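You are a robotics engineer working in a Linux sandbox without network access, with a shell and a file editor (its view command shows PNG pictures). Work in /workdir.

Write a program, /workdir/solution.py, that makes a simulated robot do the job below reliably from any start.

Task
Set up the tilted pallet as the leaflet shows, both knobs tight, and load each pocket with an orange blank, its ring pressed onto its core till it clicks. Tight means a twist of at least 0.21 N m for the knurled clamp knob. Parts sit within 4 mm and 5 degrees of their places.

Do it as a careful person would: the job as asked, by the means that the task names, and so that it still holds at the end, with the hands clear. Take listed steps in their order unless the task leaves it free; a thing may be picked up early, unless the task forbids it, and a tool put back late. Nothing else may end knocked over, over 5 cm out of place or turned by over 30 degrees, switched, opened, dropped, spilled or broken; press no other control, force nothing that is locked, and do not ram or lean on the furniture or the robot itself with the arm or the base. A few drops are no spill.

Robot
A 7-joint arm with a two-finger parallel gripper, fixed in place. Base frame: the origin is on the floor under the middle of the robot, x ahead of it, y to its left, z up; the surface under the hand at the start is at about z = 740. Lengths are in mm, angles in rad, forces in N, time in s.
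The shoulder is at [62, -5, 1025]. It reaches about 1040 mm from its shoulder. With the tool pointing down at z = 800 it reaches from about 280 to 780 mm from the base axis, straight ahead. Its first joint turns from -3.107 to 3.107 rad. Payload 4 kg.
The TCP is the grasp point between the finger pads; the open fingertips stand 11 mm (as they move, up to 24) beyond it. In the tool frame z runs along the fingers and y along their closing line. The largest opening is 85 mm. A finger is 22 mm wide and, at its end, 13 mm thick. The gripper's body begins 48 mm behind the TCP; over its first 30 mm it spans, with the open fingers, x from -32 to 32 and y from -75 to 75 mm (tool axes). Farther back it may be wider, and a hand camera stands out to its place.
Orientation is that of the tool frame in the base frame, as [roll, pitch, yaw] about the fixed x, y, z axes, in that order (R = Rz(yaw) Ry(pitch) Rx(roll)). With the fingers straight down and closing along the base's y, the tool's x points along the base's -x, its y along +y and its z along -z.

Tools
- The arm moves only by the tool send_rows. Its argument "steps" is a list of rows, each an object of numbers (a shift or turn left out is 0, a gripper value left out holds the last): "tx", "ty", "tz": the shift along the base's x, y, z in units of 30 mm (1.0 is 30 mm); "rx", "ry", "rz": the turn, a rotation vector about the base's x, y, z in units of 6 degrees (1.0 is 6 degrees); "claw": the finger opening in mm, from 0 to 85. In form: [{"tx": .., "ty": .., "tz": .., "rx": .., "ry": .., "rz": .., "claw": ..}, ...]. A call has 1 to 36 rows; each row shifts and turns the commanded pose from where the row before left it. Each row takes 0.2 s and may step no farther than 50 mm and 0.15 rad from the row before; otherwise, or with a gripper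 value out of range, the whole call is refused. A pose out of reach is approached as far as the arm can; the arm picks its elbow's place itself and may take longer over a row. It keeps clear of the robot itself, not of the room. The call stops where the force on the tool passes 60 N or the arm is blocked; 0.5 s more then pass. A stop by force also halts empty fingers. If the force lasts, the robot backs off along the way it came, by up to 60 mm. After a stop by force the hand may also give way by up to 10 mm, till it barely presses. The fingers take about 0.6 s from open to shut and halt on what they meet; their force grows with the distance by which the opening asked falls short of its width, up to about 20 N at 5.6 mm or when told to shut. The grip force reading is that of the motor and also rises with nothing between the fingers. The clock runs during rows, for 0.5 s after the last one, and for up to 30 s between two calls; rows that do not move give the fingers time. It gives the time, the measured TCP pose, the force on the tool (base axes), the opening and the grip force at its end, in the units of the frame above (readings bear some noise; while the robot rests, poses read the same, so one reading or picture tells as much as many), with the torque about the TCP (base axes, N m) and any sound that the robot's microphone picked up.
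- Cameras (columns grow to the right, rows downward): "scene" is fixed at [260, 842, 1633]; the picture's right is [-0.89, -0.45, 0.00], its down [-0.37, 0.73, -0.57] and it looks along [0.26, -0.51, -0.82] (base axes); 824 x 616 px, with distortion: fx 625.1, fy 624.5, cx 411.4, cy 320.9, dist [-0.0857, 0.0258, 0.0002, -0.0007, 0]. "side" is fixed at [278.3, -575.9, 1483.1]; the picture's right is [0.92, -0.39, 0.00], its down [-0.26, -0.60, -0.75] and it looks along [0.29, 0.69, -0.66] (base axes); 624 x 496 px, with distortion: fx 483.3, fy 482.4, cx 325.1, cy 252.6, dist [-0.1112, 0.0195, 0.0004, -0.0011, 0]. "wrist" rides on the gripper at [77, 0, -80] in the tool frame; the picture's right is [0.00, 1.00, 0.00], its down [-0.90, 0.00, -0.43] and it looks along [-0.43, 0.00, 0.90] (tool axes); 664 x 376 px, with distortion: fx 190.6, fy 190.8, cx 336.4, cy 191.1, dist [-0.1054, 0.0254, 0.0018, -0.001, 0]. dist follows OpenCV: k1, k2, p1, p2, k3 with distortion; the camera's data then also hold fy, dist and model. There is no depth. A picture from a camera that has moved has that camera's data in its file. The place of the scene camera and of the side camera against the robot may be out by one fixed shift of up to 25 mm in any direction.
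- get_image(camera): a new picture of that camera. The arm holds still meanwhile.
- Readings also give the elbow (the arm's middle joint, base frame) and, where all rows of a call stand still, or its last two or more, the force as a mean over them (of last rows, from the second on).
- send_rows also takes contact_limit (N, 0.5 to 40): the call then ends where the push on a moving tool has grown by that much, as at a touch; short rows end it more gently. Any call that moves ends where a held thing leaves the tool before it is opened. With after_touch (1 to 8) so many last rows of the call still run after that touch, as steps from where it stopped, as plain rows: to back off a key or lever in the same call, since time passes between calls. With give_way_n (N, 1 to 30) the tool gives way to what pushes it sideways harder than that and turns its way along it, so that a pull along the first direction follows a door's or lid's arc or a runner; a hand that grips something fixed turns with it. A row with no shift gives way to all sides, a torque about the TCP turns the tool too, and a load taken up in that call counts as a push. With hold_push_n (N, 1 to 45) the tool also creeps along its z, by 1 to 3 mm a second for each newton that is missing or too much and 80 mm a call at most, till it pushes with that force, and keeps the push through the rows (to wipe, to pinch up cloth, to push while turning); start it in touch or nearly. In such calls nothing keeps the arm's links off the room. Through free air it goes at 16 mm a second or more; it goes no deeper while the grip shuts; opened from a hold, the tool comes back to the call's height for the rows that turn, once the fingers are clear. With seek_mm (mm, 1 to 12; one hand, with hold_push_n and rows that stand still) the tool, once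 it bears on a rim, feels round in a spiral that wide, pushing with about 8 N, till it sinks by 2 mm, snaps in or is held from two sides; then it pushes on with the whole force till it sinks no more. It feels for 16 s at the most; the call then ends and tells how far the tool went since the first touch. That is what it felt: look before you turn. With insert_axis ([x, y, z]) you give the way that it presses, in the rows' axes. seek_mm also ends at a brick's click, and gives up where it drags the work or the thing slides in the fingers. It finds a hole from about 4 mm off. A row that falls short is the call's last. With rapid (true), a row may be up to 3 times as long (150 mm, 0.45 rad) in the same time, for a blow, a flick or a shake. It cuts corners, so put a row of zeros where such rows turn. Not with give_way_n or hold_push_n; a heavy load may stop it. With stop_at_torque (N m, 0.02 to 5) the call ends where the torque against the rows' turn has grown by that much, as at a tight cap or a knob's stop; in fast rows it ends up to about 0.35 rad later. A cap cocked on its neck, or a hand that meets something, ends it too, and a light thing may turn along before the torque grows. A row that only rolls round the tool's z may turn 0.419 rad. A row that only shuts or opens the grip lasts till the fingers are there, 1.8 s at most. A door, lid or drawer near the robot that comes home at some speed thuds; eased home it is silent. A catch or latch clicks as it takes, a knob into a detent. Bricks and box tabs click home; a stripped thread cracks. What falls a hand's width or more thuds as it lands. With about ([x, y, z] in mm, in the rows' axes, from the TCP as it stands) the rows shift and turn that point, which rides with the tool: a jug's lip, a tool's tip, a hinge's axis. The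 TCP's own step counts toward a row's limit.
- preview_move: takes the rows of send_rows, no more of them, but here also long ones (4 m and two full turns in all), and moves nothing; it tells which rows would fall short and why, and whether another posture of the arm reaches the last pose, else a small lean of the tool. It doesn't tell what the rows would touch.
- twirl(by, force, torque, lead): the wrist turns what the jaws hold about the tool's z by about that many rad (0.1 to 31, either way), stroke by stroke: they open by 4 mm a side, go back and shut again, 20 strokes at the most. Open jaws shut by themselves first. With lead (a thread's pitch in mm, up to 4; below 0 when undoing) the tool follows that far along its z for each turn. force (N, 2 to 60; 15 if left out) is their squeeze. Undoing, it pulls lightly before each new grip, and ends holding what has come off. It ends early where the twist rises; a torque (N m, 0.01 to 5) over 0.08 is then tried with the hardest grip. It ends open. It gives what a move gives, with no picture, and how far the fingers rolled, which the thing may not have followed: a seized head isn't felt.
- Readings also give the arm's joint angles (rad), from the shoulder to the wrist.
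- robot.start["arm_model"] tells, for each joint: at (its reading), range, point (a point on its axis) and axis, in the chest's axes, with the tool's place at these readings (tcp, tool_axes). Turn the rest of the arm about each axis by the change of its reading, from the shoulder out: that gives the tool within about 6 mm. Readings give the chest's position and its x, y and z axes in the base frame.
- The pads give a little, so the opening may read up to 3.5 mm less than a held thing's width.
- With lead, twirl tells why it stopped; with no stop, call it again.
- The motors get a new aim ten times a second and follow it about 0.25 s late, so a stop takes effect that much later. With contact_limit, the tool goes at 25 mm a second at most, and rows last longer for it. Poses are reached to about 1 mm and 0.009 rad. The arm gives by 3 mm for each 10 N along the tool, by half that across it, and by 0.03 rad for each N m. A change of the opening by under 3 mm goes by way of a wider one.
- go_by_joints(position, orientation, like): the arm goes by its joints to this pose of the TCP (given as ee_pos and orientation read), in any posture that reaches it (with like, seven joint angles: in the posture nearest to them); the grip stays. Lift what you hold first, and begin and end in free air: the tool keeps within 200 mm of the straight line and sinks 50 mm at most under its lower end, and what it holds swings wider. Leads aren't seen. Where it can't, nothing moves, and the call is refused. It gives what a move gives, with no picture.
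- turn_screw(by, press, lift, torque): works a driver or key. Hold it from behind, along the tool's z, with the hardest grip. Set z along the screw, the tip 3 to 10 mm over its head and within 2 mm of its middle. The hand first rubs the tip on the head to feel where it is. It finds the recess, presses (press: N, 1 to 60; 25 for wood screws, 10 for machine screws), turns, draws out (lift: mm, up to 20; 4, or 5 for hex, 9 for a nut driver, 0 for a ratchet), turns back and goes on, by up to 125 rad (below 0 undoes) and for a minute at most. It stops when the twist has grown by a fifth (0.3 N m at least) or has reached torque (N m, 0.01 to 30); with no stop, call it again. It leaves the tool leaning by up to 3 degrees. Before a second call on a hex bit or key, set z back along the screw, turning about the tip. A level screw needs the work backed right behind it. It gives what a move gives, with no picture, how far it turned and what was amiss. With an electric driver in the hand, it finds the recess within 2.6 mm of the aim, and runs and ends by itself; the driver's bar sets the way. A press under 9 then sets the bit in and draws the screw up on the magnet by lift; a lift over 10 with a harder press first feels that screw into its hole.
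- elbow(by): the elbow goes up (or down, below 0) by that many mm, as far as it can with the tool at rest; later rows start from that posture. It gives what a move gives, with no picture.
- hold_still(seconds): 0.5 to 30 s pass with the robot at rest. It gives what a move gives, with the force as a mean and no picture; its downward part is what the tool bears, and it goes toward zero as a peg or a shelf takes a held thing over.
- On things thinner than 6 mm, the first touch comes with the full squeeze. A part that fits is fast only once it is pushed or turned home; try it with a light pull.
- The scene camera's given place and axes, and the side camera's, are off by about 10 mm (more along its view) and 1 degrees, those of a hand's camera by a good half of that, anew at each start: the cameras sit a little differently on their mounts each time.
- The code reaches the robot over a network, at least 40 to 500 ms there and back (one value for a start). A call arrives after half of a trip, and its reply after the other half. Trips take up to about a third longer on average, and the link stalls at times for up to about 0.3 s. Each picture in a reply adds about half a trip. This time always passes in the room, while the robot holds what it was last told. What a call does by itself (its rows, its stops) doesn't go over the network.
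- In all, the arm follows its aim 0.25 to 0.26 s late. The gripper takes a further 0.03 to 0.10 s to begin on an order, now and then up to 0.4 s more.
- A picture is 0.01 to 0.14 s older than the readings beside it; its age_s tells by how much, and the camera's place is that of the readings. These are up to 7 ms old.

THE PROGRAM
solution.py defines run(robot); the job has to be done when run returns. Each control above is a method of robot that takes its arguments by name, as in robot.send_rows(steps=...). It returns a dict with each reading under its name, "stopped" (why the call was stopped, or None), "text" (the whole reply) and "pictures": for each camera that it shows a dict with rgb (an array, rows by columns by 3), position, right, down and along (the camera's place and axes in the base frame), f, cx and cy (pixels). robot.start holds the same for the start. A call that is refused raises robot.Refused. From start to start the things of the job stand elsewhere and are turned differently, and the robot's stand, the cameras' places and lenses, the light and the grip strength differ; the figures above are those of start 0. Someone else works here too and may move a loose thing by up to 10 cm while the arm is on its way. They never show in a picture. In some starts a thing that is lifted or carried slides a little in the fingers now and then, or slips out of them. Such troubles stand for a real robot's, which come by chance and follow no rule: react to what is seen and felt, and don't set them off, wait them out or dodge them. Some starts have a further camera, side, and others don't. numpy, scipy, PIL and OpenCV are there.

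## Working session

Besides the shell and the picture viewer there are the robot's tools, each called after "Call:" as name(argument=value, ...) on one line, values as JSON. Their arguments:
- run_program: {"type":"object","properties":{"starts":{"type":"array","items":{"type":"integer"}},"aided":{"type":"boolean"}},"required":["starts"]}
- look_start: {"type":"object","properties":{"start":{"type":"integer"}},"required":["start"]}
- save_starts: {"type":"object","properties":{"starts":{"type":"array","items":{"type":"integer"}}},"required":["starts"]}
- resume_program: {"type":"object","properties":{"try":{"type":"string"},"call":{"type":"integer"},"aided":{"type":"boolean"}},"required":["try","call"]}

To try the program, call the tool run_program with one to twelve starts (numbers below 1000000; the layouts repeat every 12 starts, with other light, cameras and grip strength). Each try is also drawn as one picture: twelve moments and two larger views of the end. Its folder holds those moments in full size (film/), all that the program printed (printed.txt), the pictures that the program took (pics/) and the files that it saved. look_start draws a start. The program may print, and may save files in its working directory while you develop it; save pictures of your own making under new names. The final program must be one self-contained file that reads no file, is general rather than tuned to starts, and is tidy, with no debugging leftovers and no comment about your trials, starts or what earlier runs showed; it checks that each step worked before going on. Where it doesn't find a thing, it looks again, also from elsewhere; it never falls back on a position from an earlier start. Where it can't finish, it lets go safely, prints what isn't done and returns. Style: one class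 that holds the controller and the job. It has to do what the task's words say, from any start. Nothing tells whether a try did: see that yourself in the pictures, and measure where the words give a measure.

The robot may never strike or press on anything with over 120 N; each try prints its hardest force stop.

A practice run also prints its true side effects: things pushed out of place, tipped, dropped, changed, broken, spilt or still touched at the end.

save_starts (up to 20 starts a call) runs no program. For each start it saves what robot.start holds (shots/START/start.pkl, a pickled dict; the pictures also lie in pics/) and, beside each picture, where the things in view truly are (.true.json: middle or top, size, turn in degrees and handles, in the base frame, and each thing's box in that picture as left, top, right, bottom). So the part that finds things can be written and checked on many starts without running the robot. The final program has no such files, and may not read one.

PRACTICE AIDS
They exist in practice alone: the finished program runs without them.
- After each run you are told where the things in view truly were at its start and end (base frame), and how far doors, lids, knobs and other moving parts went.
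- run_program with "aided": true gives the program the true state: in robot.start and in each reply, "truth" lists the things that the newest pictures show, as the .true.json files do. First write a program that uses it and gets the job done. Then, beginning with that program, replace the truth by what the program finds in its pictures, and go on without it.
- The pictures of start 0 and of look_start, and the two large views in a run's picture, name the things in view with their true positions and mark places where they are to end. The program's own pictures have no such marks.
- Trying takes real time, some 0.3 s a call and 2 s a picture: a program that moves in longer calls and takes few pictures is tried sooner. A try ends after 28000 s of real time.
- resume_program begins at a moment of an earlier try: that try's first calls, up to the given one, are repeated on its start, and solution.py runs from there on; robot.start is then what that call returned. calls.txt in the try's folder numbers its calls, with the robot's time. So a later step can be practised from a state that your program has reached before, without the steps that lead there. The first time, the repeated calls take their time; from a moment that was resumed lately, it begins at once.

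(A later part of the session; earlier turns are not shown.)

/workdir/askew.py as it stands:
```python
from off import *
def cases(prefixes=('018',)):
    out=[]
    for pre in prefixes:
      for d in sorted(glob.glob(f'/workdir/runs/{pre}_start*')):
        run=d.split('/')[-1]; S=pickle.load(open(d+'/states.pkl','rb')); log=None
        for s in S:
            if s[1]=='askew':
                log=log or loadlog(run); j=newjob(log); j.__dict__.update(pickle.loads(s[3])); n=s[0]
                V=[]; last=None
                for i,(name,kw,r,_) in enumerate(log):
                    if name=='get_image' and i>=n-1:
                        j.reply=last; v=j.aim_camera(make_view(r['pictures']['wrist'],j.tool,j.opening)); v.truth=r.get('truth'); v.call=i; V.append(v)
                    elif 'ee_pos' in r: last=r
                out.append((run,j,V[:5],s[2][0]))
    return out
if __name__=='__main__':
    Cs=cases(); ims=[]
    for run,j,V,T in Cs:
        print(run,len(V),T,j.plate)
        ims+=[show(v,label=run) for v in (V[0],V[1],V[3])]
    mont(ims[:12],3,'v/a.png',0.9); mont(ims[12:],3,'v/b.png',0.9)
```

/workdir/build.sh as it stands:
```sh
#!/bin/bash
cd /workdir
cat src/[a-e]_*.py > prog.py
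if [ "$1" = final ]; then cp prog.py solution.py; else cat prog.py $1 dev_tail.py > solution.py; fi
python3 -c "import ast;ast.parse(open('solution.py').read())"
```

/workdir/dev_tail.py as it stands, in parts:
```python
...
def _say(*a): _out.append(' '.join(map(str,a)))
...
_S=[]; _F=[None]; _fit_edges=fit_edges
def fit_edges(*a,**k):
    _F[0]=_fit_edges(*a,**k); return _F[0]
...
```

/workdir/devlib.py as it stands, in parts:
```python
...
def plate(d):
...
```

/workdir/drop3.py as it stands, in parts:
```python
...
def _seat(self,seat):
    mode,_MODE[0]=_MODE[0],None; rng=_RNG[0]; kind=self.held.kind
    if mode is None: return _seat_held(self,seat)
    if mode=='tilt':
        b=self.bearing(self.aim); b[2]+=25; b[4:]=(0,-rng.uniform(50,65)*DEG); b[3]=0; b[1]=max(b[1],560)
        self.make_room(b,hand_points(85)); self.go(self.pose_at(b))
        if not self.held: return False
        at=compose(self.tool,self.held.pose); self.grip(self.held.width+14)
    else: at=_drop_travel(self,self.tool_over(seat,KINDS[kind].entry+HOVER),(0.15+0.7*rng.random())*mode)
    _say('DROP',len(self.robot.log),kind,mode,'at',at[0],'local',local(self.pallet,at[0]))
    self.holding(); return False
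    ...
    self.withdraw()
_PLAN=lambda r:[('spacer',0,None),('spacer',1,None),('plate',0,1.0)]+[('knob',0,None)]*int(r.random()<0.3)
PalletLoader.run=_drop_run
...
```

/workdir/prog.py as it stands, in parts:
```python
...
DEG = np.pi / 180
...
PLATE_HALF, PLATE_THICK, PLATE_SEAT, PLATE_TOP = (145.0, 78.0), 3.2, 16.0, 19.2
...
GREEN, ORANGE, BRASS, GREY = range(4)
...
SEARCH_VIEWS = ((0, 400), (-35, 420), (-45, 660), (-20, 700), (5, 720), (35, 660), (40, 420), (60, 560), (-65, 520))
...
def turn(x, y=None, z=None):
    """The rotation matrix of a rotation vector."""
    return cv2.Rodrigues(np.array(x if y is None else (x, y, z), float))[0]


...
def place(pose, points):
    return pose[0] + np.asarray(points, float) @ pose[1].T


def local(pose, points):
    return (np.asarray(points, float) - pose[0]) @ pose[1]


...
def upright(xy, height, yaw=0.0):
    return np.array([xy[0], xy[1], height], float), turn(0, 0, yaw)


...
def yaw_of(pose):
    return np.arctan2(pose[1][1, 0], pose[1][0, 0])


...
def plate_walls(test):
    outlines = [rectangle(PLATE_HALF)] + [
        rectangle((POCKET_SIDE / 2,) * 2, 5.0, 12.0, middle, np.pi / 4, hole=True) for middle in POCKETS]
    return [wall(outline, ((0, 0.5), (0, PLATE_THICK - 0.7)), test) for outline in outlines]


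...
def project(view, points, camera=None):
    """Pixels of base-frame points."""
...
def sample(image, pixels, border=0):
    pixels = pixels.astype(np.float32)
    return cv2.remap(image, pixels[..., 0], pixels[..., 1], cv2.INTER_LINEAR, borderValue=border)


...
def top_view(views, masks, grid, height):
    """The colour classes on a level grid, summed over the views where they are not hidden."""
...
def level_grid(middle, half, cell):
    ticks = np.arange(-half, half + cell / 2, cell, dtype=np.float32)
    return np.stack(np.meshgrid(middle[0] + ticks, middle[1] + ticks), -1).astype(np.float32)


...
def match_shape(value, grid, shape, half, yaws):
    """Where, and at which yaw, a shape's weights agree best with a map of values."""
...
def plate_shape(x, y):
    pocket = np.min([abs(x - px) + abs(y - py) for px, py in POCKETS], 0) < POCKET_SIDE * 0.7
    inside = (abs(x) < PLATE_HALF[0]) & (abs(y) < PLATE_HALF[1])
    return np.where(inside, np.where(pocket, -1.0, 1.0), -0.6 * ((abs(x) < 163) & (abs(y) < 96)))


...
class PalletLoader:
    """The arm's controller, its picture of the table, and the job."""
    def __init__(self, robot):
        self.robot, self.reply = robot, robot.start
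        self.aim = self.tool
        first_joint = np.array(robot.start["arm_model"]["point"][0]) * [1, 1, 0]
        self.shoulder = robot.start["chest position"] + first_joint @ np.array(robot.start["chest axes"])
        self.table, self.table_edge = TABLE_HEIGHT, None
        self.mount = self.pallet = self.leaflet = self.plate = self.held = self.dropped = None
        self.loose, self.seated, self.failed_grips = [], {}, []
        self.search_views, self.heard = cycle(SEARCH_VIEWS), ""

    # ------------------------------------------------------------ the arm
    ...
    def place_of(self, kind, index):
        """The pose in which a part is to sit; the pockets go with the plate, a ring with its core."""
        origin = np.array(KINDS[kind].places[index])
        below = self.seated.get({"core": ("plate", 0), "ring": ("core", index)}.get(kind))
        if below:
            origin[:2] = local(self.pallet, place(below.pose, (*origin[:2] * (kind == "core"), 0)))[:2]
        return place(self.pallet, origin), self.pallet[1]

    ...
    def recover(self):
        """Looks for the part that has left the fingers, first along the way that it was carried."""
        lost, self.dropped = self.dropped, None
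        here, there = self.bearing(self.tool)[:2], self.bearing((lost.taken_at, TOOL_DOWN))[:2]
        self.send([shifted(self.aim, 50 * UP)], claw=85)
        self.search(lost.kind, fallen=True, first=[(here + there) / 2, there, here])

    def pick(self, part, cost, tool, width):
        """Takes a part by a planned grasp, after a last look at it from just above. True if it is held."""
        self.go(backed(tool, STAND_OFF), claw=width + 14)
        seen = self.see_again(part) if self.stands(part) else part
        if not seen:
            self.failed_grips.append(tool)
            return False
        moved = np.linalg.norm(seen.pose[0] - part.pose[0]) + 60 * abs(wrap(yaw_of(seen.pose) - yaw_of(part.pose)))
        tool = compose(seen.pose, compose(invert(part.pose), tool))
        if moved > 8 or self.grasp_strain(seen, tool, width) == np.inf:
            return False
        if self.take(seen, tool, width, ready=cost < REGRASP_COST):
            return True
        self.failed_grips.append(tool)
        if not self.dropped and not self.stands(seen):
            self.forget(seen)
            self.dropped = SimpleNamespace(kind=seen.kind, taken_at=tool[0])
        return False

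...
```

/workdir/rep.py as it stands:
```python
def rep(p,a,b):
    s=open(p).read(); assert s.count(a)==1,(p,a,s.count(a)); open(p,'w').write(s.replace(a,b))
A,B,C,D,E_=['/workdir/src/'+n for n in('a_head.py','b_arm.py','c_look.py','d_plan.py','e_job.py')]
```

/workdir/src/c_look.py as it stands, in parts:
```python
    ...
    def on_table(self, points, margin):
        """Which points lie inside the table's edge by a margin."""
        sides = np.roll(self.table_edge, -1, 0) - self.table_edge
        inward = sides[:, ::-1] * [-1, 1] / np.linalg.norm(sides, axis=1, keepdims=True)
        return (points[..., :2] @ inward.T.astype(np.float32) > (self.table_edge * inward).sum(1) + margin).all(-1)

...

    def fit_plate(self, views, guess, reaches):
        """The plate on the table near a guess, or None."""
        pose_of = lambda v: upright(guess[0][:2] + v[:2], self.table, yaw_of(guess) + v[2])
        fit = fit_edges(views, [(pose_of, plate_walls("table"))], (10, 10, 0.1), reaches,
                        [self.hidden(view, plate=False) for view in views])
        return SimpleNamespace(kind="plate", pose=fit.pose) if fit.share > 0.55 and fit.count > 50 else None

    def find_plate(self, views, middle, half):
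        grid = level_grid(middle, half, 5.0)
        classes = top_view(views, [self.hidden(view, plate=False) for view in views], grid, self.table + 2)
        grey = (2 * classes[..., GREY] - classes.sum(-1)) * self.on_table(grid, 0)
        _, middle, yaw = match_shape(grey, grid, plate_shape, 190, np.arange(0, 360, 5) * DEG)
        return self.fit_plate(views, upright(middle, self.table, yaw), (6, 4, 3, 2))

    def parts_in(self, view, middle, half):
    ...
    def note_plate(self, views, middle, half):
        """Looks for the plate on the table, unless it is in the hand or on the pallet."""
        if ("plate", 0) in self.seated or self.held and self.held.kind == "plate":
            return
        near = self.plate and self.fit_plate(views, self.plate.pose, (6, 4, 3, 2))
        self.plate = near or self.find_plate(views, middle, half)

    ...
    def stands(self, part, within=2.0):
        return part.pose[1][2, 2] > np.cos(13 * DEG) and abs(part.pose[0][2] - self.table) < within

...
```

View /workdir/v/a.png

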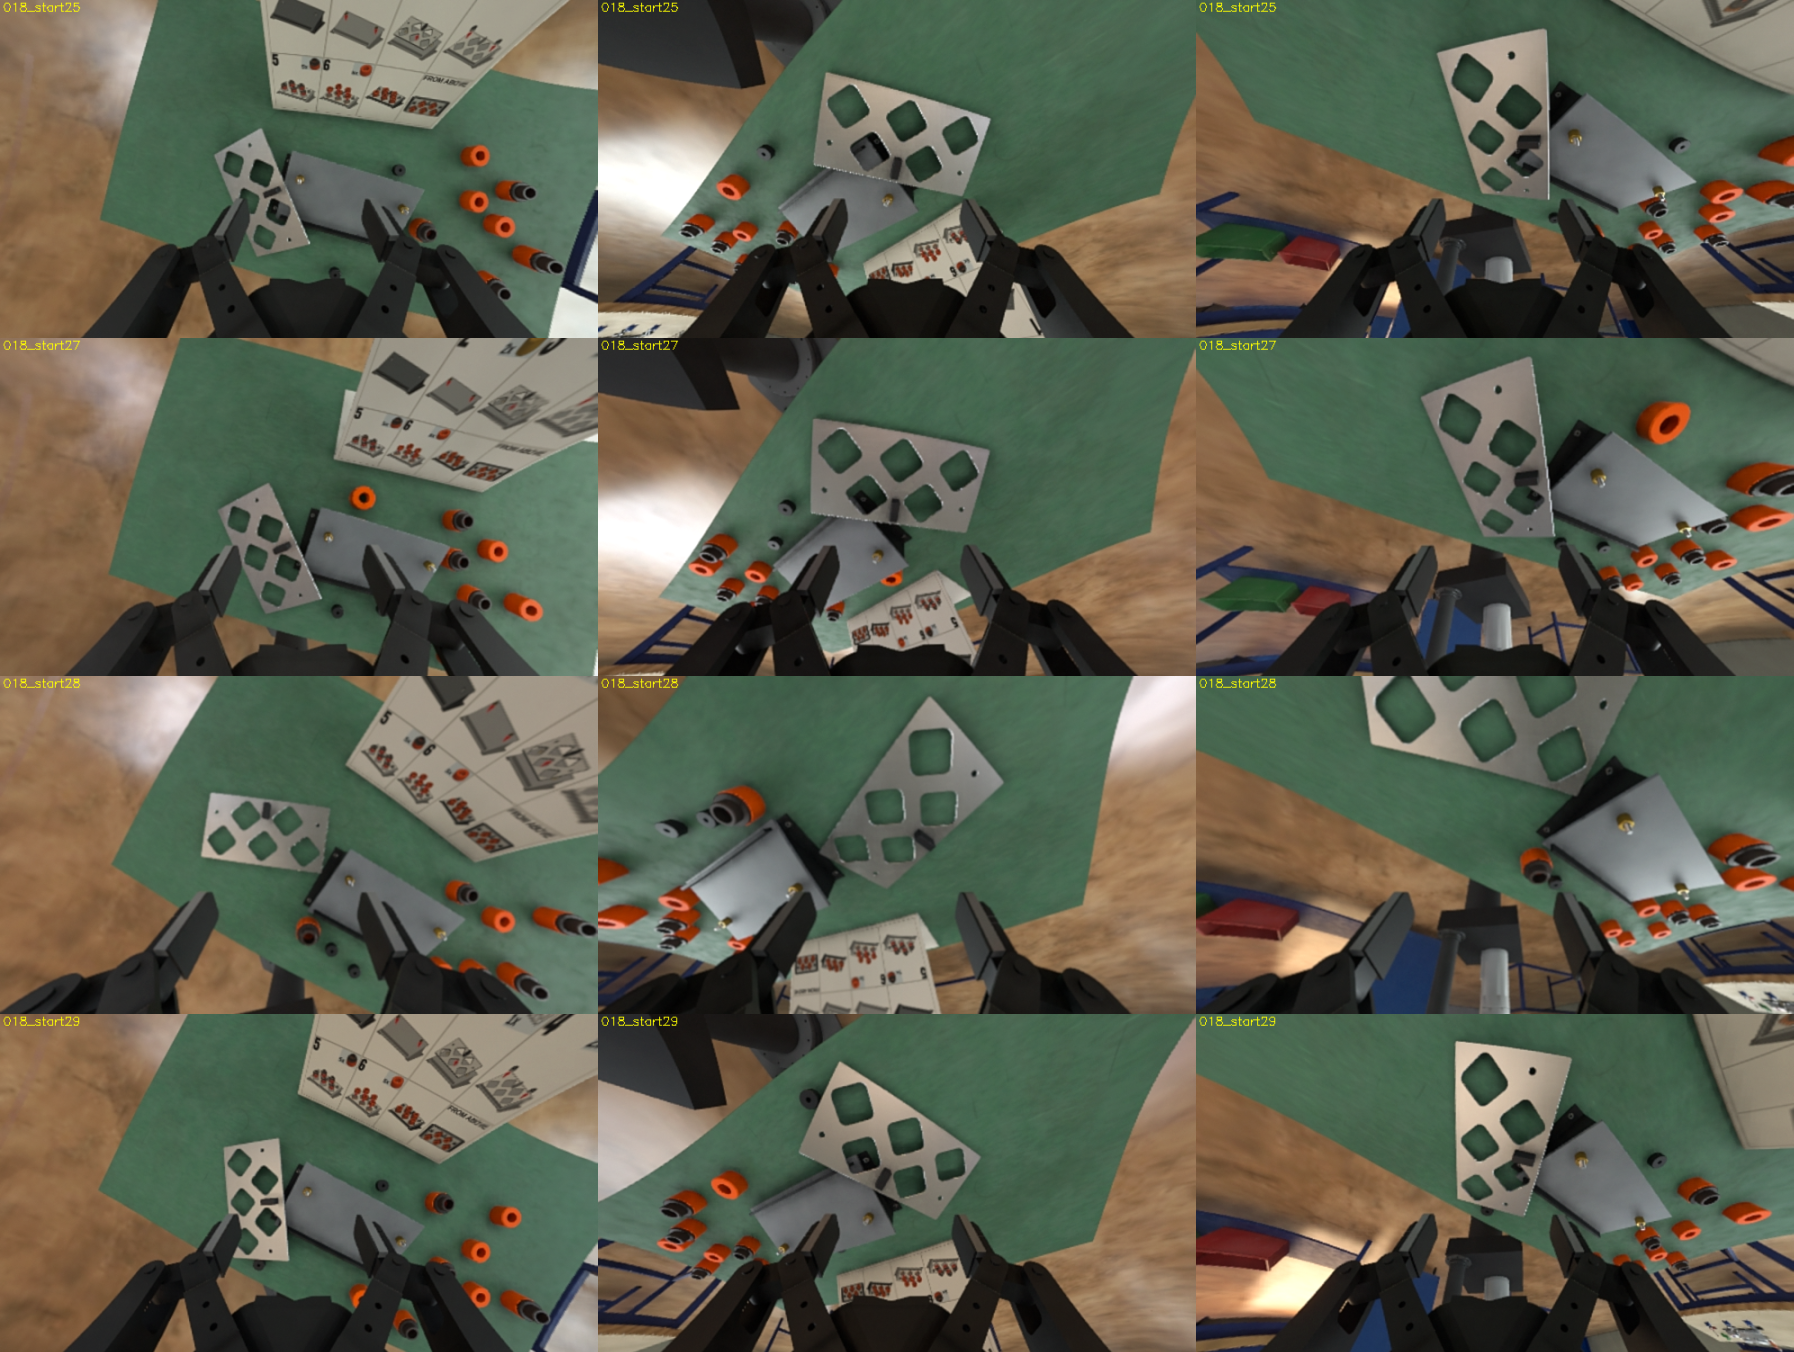

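View /workdir/v/b.png

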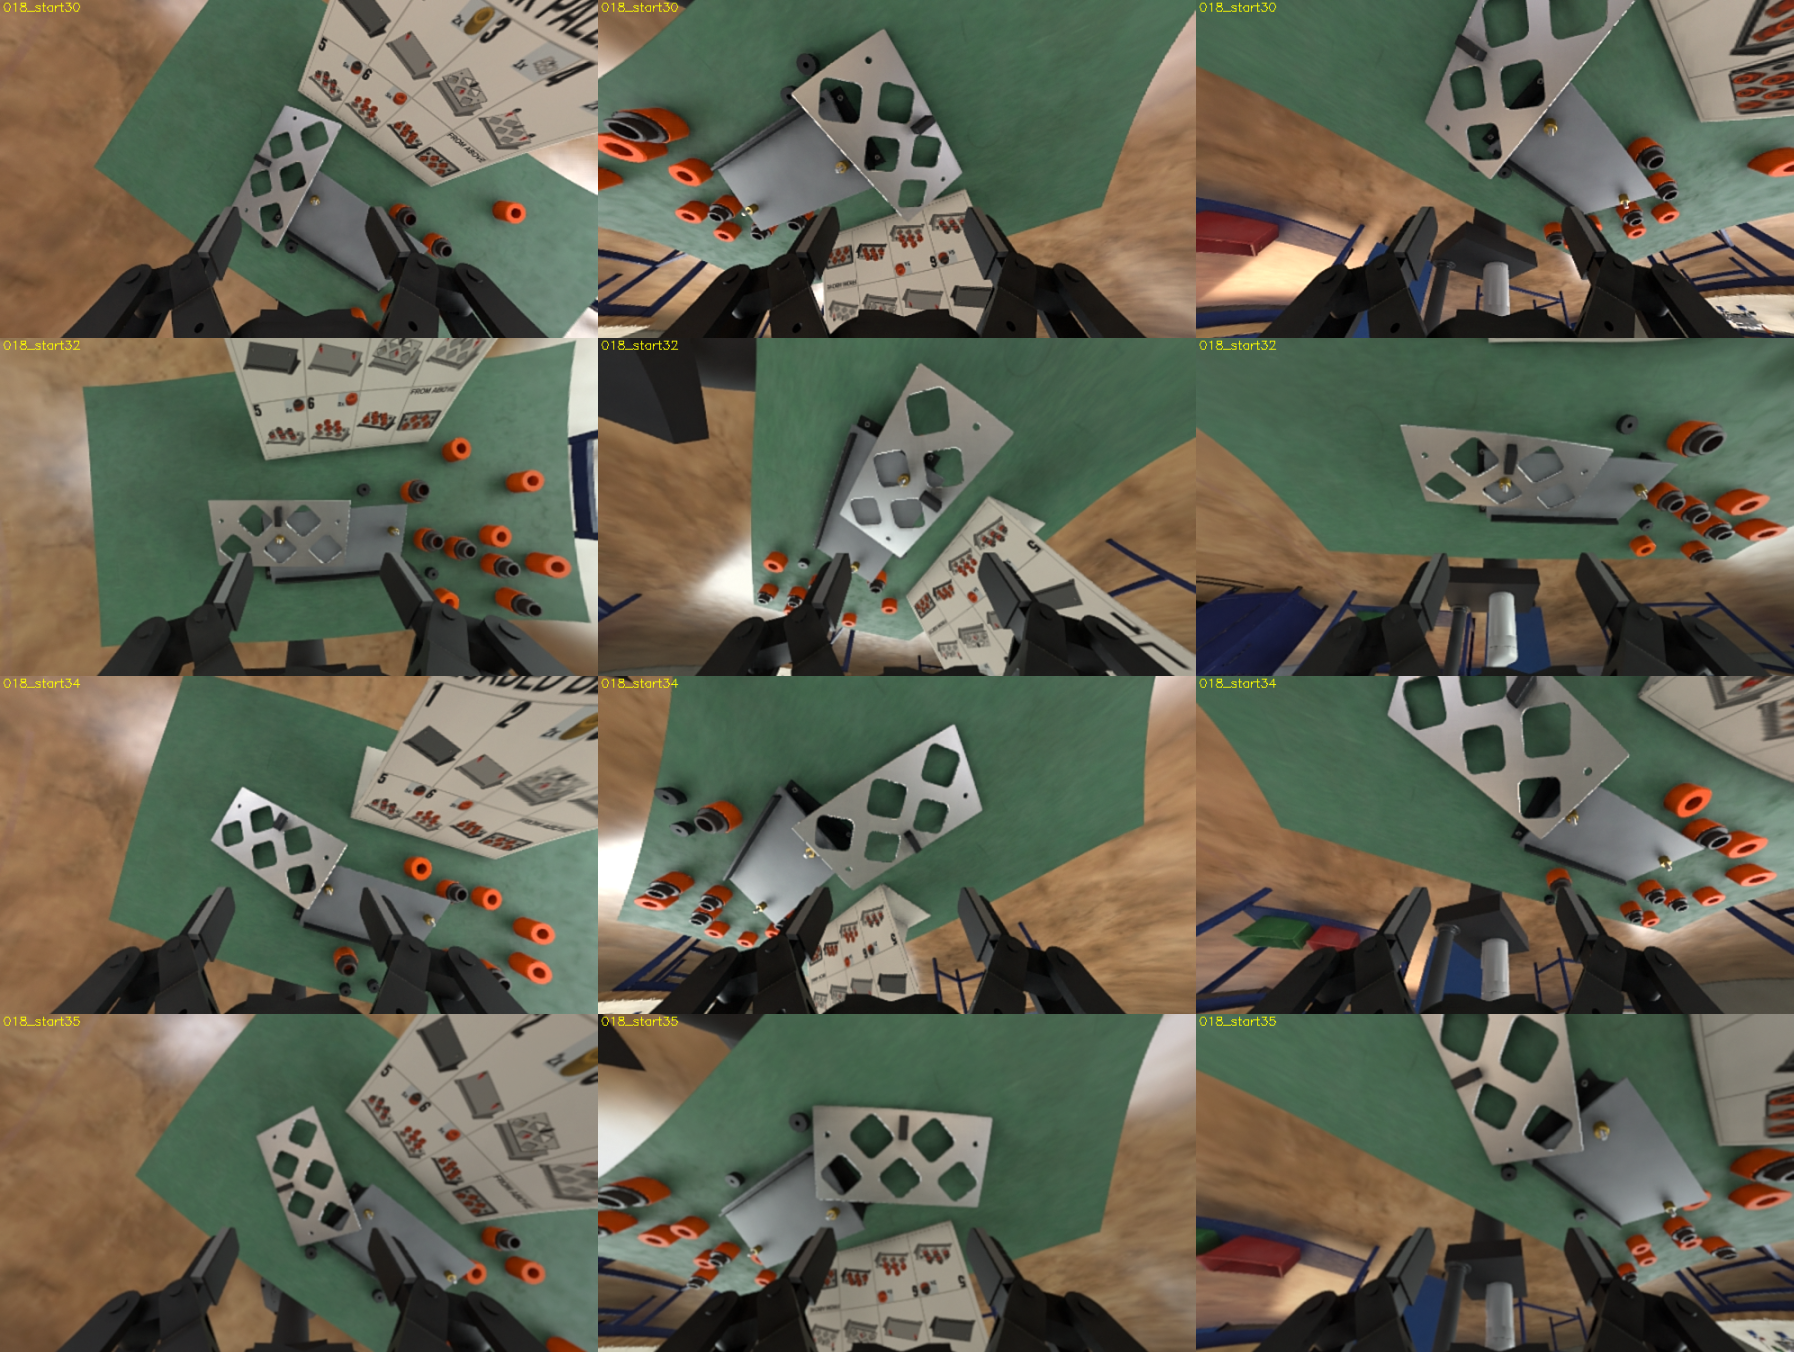

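```bash
cd /workdir && cat > t30.py <<'E'
from askew import *
import warnings; warnings.simplefilter('ignore')
def fit_leaning(self,views,guess,reaches):
    pose_of=lambda v:(guess[0]+v[:3],turn(v[3:6])@guess[1])
    return fit_edges(views,[(pose_of,plate_walls("metal"))],(15,15,15,.15,.15,.15),reaches)
def guesses(self,view):
    hidden=self.hidden(view,plate=False)
    grid=level_grid(view.camera[0],600,5.0)
    out=[]
    for h in (2,30,60):
        classes=top_view([view],[hidden],grid,self.table+h)
        grey=(2*classes[...,GREY]-classes.sum(-1))*self.on_table(grid,0)
        sc,middle,yaw=match_shape(grey,grid,plate_shape,190,np.arange(0,360,5)*DEG)
        out.append((sc,upright(middle,self.table+h,yaw)))
    return out
def region(self,views,guess):
    cells=level_grid((0,0),165,6.0).reshape(-1,2); w=plate_shape(*cells.T); cells,w=cells[w!=0],w[w!=0]
    w=np.where(w>0,w/w[w>0].sum(),w/-w[w<0].sum())/2
    points=np.c_[cells,np.full(len(cells),PLATE_THICK)]
    maps=[cv2.GaussianBlur((2*v.classes[...,GREY]-1)*~self.hidden(v,plate=False),(0,0),2) for v in views]
    pose_of=lambda v:(guess[0]+25*v[:3],turn(0.2*v[3:])@guess[1])
    f=lambda v:-sum(sample(m,project(view,place(pose_of(v),points))[None])[0]@w for view,m in zip(views,maps))/len(views)
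    r=minimize(f,np.zeros(6),method='Nelder-Mead',options=dict(initial_simplex=np.vstack([np.zeros(6),np.eye(6)]),maxfev=500))
    return -r.fun,pose_of(r.x)
def err(pose,T): return '%s tilt %.1f/%d yaw %.0f/%.0f'%(place(pose,(0,0,14))-T['centre'],np.arccos(pose[1][2,2])/DEG,T['tilt'],yaw_of(pose)/DEG,T['yaw'])
if __name__=='__main__':
  for run,j,V,T in cases():
    print(run); t=time.time(); best=None
    for sc,g in guesses(j,V[0]):
        s2,p=region(j,V[:1],g)
        f0=fit_leaning(j,V[:1],g,(10,7,5,3,2)); f=fit_leaning(j,V[:1],p,(6,4,3,2))
        print('  %.2f %.2f'%(sc,s2),err(p,T),'| %.2f'%f.share,err(f.pose,T),'| direct %.2f'%f0.share)
        if best is None or f.share>best.share: best=f
    f=fit_leaning(j,V,best.pose,(10,6,4,2)); print('  all %.2f'%f.share,err(f.pose,T),'%.1fs'%(time.time()-t))
E
python3 t30.py
```

```text
018_start25
  0.48 0.55 [0.12 0.39 1.09] tilt 19.0/17 yaw -96/-96 | 1.00 [-0.53  0.41  0.44] tilt 17.3/17 yaw -96/-96 | direct 1.00
  0.44 0.55 [-0.2   0.17  0.56] tilt 18.8/17 yaw -96/-96 | 1.00 [-0.52  0.4   0.44] tilt 17.3/17 yaw -96/-96 | direct 1.00
  0.31 0.55 [0.23 0.01 1.33] tilt 19.0/17 yaw -96/-96 | 1.00 [-0.52  0.4   0.45] tilt 17.3/17 yaw -96/-96 | direct 1.00
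  all 0.97 [-0.57  0.34  0.8 ] tilt 17.3/17 yaw -96/-96 3.0s
018_start27
  0.64 0.68 [-0.44  0.26  1.05] tilt 16.3/15 yaw -94/-94 | 1.00 [-0.51 -0.11  1.41] tilt 14.5/15 yaw -94/-94 | direct 1.00
  0.56 0.68 [-0.46  0.13  0.99] tilt 16.3/15 yaw -94/-94 | 1.00 [-0.52 -0.12  1.4 ] tilt 14.5/15 yaw -94/-94 | direct 1.00
  0.38 0.68 [-0.49  0.13  1.09] tilt 16.3/15 yaw -94/-94 | 1.00 [-0.53 -0.11  1.37] tilt 14.5/15 yaw -94/-94 | direct 1.00
  all 0.98 [-0.63 -0.29  0.95] tilt 14.7/15 yaw -94/-94 2.9s
018_start28
  0.81 0.76 [-0.58 -1.03 -2.27] tilt 2.5/2 yaw -23/-23 | 0.98 [-0.96 -0.85  1.17] tilt 1.6/2 yaw -23/-23 | direct 0.98
  0.64 0.76 [-0.48 -1.08 -2.02] tilt 2.4/2 yaw -23/-23 | 0.98 [-0.97 -0.86  1.15] tilt 1.6/2 yaw -23/-23 | direct 0.98
  0.37 0.76 [-0.62 -1.11 -2.23] tilt 2.4/2 yaw -23/-23 | 0.98 [-0.95 -0.84  1.16] tilt 1.7/2 yaw -23/-23 | direct 0.98
  all 0.93 [-0.68 -0.76  0.57] tilt 1.7/2 yaw -23/-23 2.9s
018_start29
  0.55 0.60 [0.34 0.1  2.42] tilt 16.6/15 yaw -102/-103 | 1.00 [-0.64  0.53  0.78] tilt 14.7/15 yaw -103/-103 | direct 1.00
  0.51 0.60 [0.52 0.24 3.14] tilt 16.9/15 yaw -102/-103 | 1.00 [-0.64  0.52  0.75] tilt 14.7/15 yaw -103/-103 | direct 1.00
  0.36 0.60 [0.4  0.05 2.74] tilt 16.8/15 yaw -102/-103 | 1.00 [-0.64  0.52  0.75] tilt 14.7/15 yaw -103/-103 | direct 1.00
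  all 0.99 [-0.18  0.22  0.94] tilt 14.9/15 yaw -103/-103 2.9s
018_start30
  0.49 0.61 [-0.31  0.83  0.92] tilt 27.2/26 yaw 7/7 | 0.99 [0.26 1.42 0.44] tilt 26.0/26 yaw 7/7 | direct 0.99
  0.47 0.61 [-0.48  0.86  0.93] tilt 27.3/26 yaw 7/7 | 0.99 [0.26 1.42 0.45] tilt 26.0/26 yaw 7/7 | direct 0.99
  0.35 0.61 [-0.31  0.73  1.17] tilt 27.3/26 yaw 7/7 | 0.99 [0.26 1.42 0.45] tilt 26.0/26 yaw 7/7 | direct 0.99
  all 0.98 [0.34 1.02 0.72] tilt 26.1/26 yaw 7/7 2.9s
018_start32
  0.31 0.31 [  2.48   6.1  -17.31] tilt 17.7/17 yaw -94/-94 | 0.96 [ 0.18 -0.05  0.73] tilt 17.6/17 yaw -94/-94 | direct 0.96
  0.31 0.31 [  2.65   6.53 -19.95] tilt 18.3/17 yaw -94/-94 | 0.95 [ 0.19 -0.04  0.65] tilt 17.5/17 yaw -94/-94 | direct 0.96
  0.29 0.31 [  2.19   5.37 -12.61] tilt 17.0/17 yaw -94/-94 | 0.96 [ 0.19 -0.05  0.81] tilt 17.6/17 yaw -94/-94 | direct 0.96
  all 0.96 [-0.24 -0.16  0.22] tilt 17.5/17 yaw -94/-94 2.9s
018_start34
  0.60 0.67 [-1.81  0.32 -3.8 ] tilt 14.0/15 yaw -58/-58 | 0.99 [-1.4   0.15  1.08] tilt 14.8/15 yaw -59/-58 | direct 0.99
  0.60 0.67 [-1.39  0.42 -2.11] tilt 14.2/15 yaw -59/-58 | 0.99 [-1.39  0.15  1.08] tilt 14.8/15 yaw -59/-58 | direct 0.99
  0.47 0.67 [-1.44  0.35 -2.26] tilt 14.3/15 yaw -58/-58 | 0.99 [-1.39  0.15  1.08] tilt 14.8/15 yaw -59/-58 | direct 0.99
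  all 0.97 [-1.29  0.32  0.9 ] tilt 14.9/15 yaw -59/-58 2.9s
018_start35
  0.62 0.64 [ 0.04  0.62 -3.23] tilt 17.9/18 yaw 102/102 | 0.93 [-0.47  0.82  1.2 ] tilt 18.2/18 yaw 102/102 | direct 0.92
  0.62 0.64 [-0.07  0.53 -2.94] tilt 18.0/18 yaw 102/102 | 0.92 [-0.48  0.82  1.22] tilt 18.2/18 yaw 102/102 | direct 0.92
  0.44 0.64 [-0.17  0.48 -2.67] tilt 18.3/18 yaw 102/102 | 0.92 [-0.48  0.81  1.2 ] tilt 18.2/18 yaw 102/102 | direct 0.92
  all 0.90 [-0.47  0.19  0.58] tilt 18.6/18 yaw 102/102 2.9s
```

```bash
cd /workdir && python3 - <<'E'
from rep import *
rep(C,'''    def fit_plate(self, views, guess, reaches):
        """The plate on the table near a guess, or None."""
        pose_of = lambda v: upright(guess[0][:2] + v[:2], self.table, yaw_of(guess) + v[2])
        fit = fit_edges(views, [(pose_of, plate_walls("table"))], (10, 10, 0.1), reaches,
                        [self.hidden(view, plate=False) for view in views])
        return SimpleNamespace(kind="plate", pose=fit.pose) if fit.share > 0.55 and fit.count > 50 else None
''','''    def fit_plate(self, views, guess):
        """The plate near a guess, or None. It lies flat on the table; once it has fallen, it may lean on things."""
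        if self.plate_fell:
            pose_of = lambda v: (guess[0] + v[:3], turn(v[3:6]) @ guess[1])
            fit = fit_edges(views, [(pose_of, plate_walls("metal"))], (15, 15, 15, 0.15, 0.15, 0.15), (10, 7, 5, 3, 2))
        else:
            pose_of = lambda v: upright(guess[0][:2] + v[:2], self.table, yaw_of(guess) + v[2])
            fit = fit_edges(views, [(pose_of, plate_walls("table"))], (10, 10, 0.1), (6, 4, 3, 2),
                            [self.hidden(view, plate=False) for view in views])
        found = fit.share > (0.75 if self.plate_fell else 0.55) and fit.count > 50
        return SimpleNamespace(kind="plate", pose=fit.pose) if found else None
''')
rep(C,'''        return self.fit_plate(views, upright(middle, self.table, yaw), (6, 4, 3, 2))
''','''        plate = self.fit_plate(views, upright(middle, self.table, yaw))
        return plate or (self.fit_plate(views, self.place_of("plate", 0)) if self.plate_fell else None)
''')
rep(C,"self.fit_plate(views, self.plate.pose, (6, 4, 3, 2))","self.fit_plate(views, self.plate.pose)")
rep(B,'''        self.search_views, self.heard = cycle(SEARCH_VIEWS), ""
''','''        self.search_views, self.heard, self.plate_fell = cycle(SEARCH_VIEWS), "", False
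''') if 'self.search_views, self.heard' in open(B).read() else None
rep(E_,'''        lost, self.dropped = self.dropped, None
''','''        lost, self.dropped = self.dropped, None
        self.plate_fell |= lost.kind == "plate"
''')
rep(E_,'''if self.stands(part) else part''','''if part.kind == "plate" or self.stands(part) else part''')
E
grep -n "plate_fell" src/*.py
python3 - <<'E'
s=open('/workdir/drop3.py').read()
s=s[:s.index("_PLAN=lambda")]
s=s.replace("(0.15+0.7*rng.random())*mode","rng.uniform(*mode)")
s+='''_PLAN=lambda r:[('spacer',0,None),('spacer',1,None),('plate',0,(0.35,1.05))]
PalletLoader.run=_drop_run
_recover=PalletLoader.recover
def _rec(self):
    n=len(self.robot.log); st=_pk.dumps({k:v for k,v in self.__dict__.items() if k not in('robot','reply','dbg')})
    _recover(self)
    T=[t for l in self.robot.log[n:] for t in l[2].get('truth',[]) if t['name']=='pocket plate' and l[0]=='get_image']
    if T:
        t=T[-1]; c=np.array(t['centre']); _S.append((n+1,'askew',(t,),st))
        _say('PLATE local',local(self.pallet,c),'tilt',t['tilt'],'yaw',(t['yaw']-yaw_of(self.pallet)/DEG).round(),'err',place(self.plate.pose,(0,0,14))-c if self.plate else None,'calls',len(self.robot.log)-n)
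PalletLoader.recover=_rec
'''
open('/workdir/drop4.py','w').write(s)
E
./build.sh drop4.py
```

```text
src/b_arm.py:14:        self.search_views, self.heard, self.plate_fell = cycle(SEARCH_VIEWS), "", False
src/c_look.py:150:        if self.plate_fell:
src/c_look.py:157:        found = fit.share > (0.75 if self.plate_fell else 0.55) and fit.count > 50
src/c_look.py:166:        return plate or (self.fit_plate(views, self.place_of("plate", 0)) if self.plate_fell else None)
src/e_job.py:60:        self.plate_fell |= lost.kind == "plate"
```

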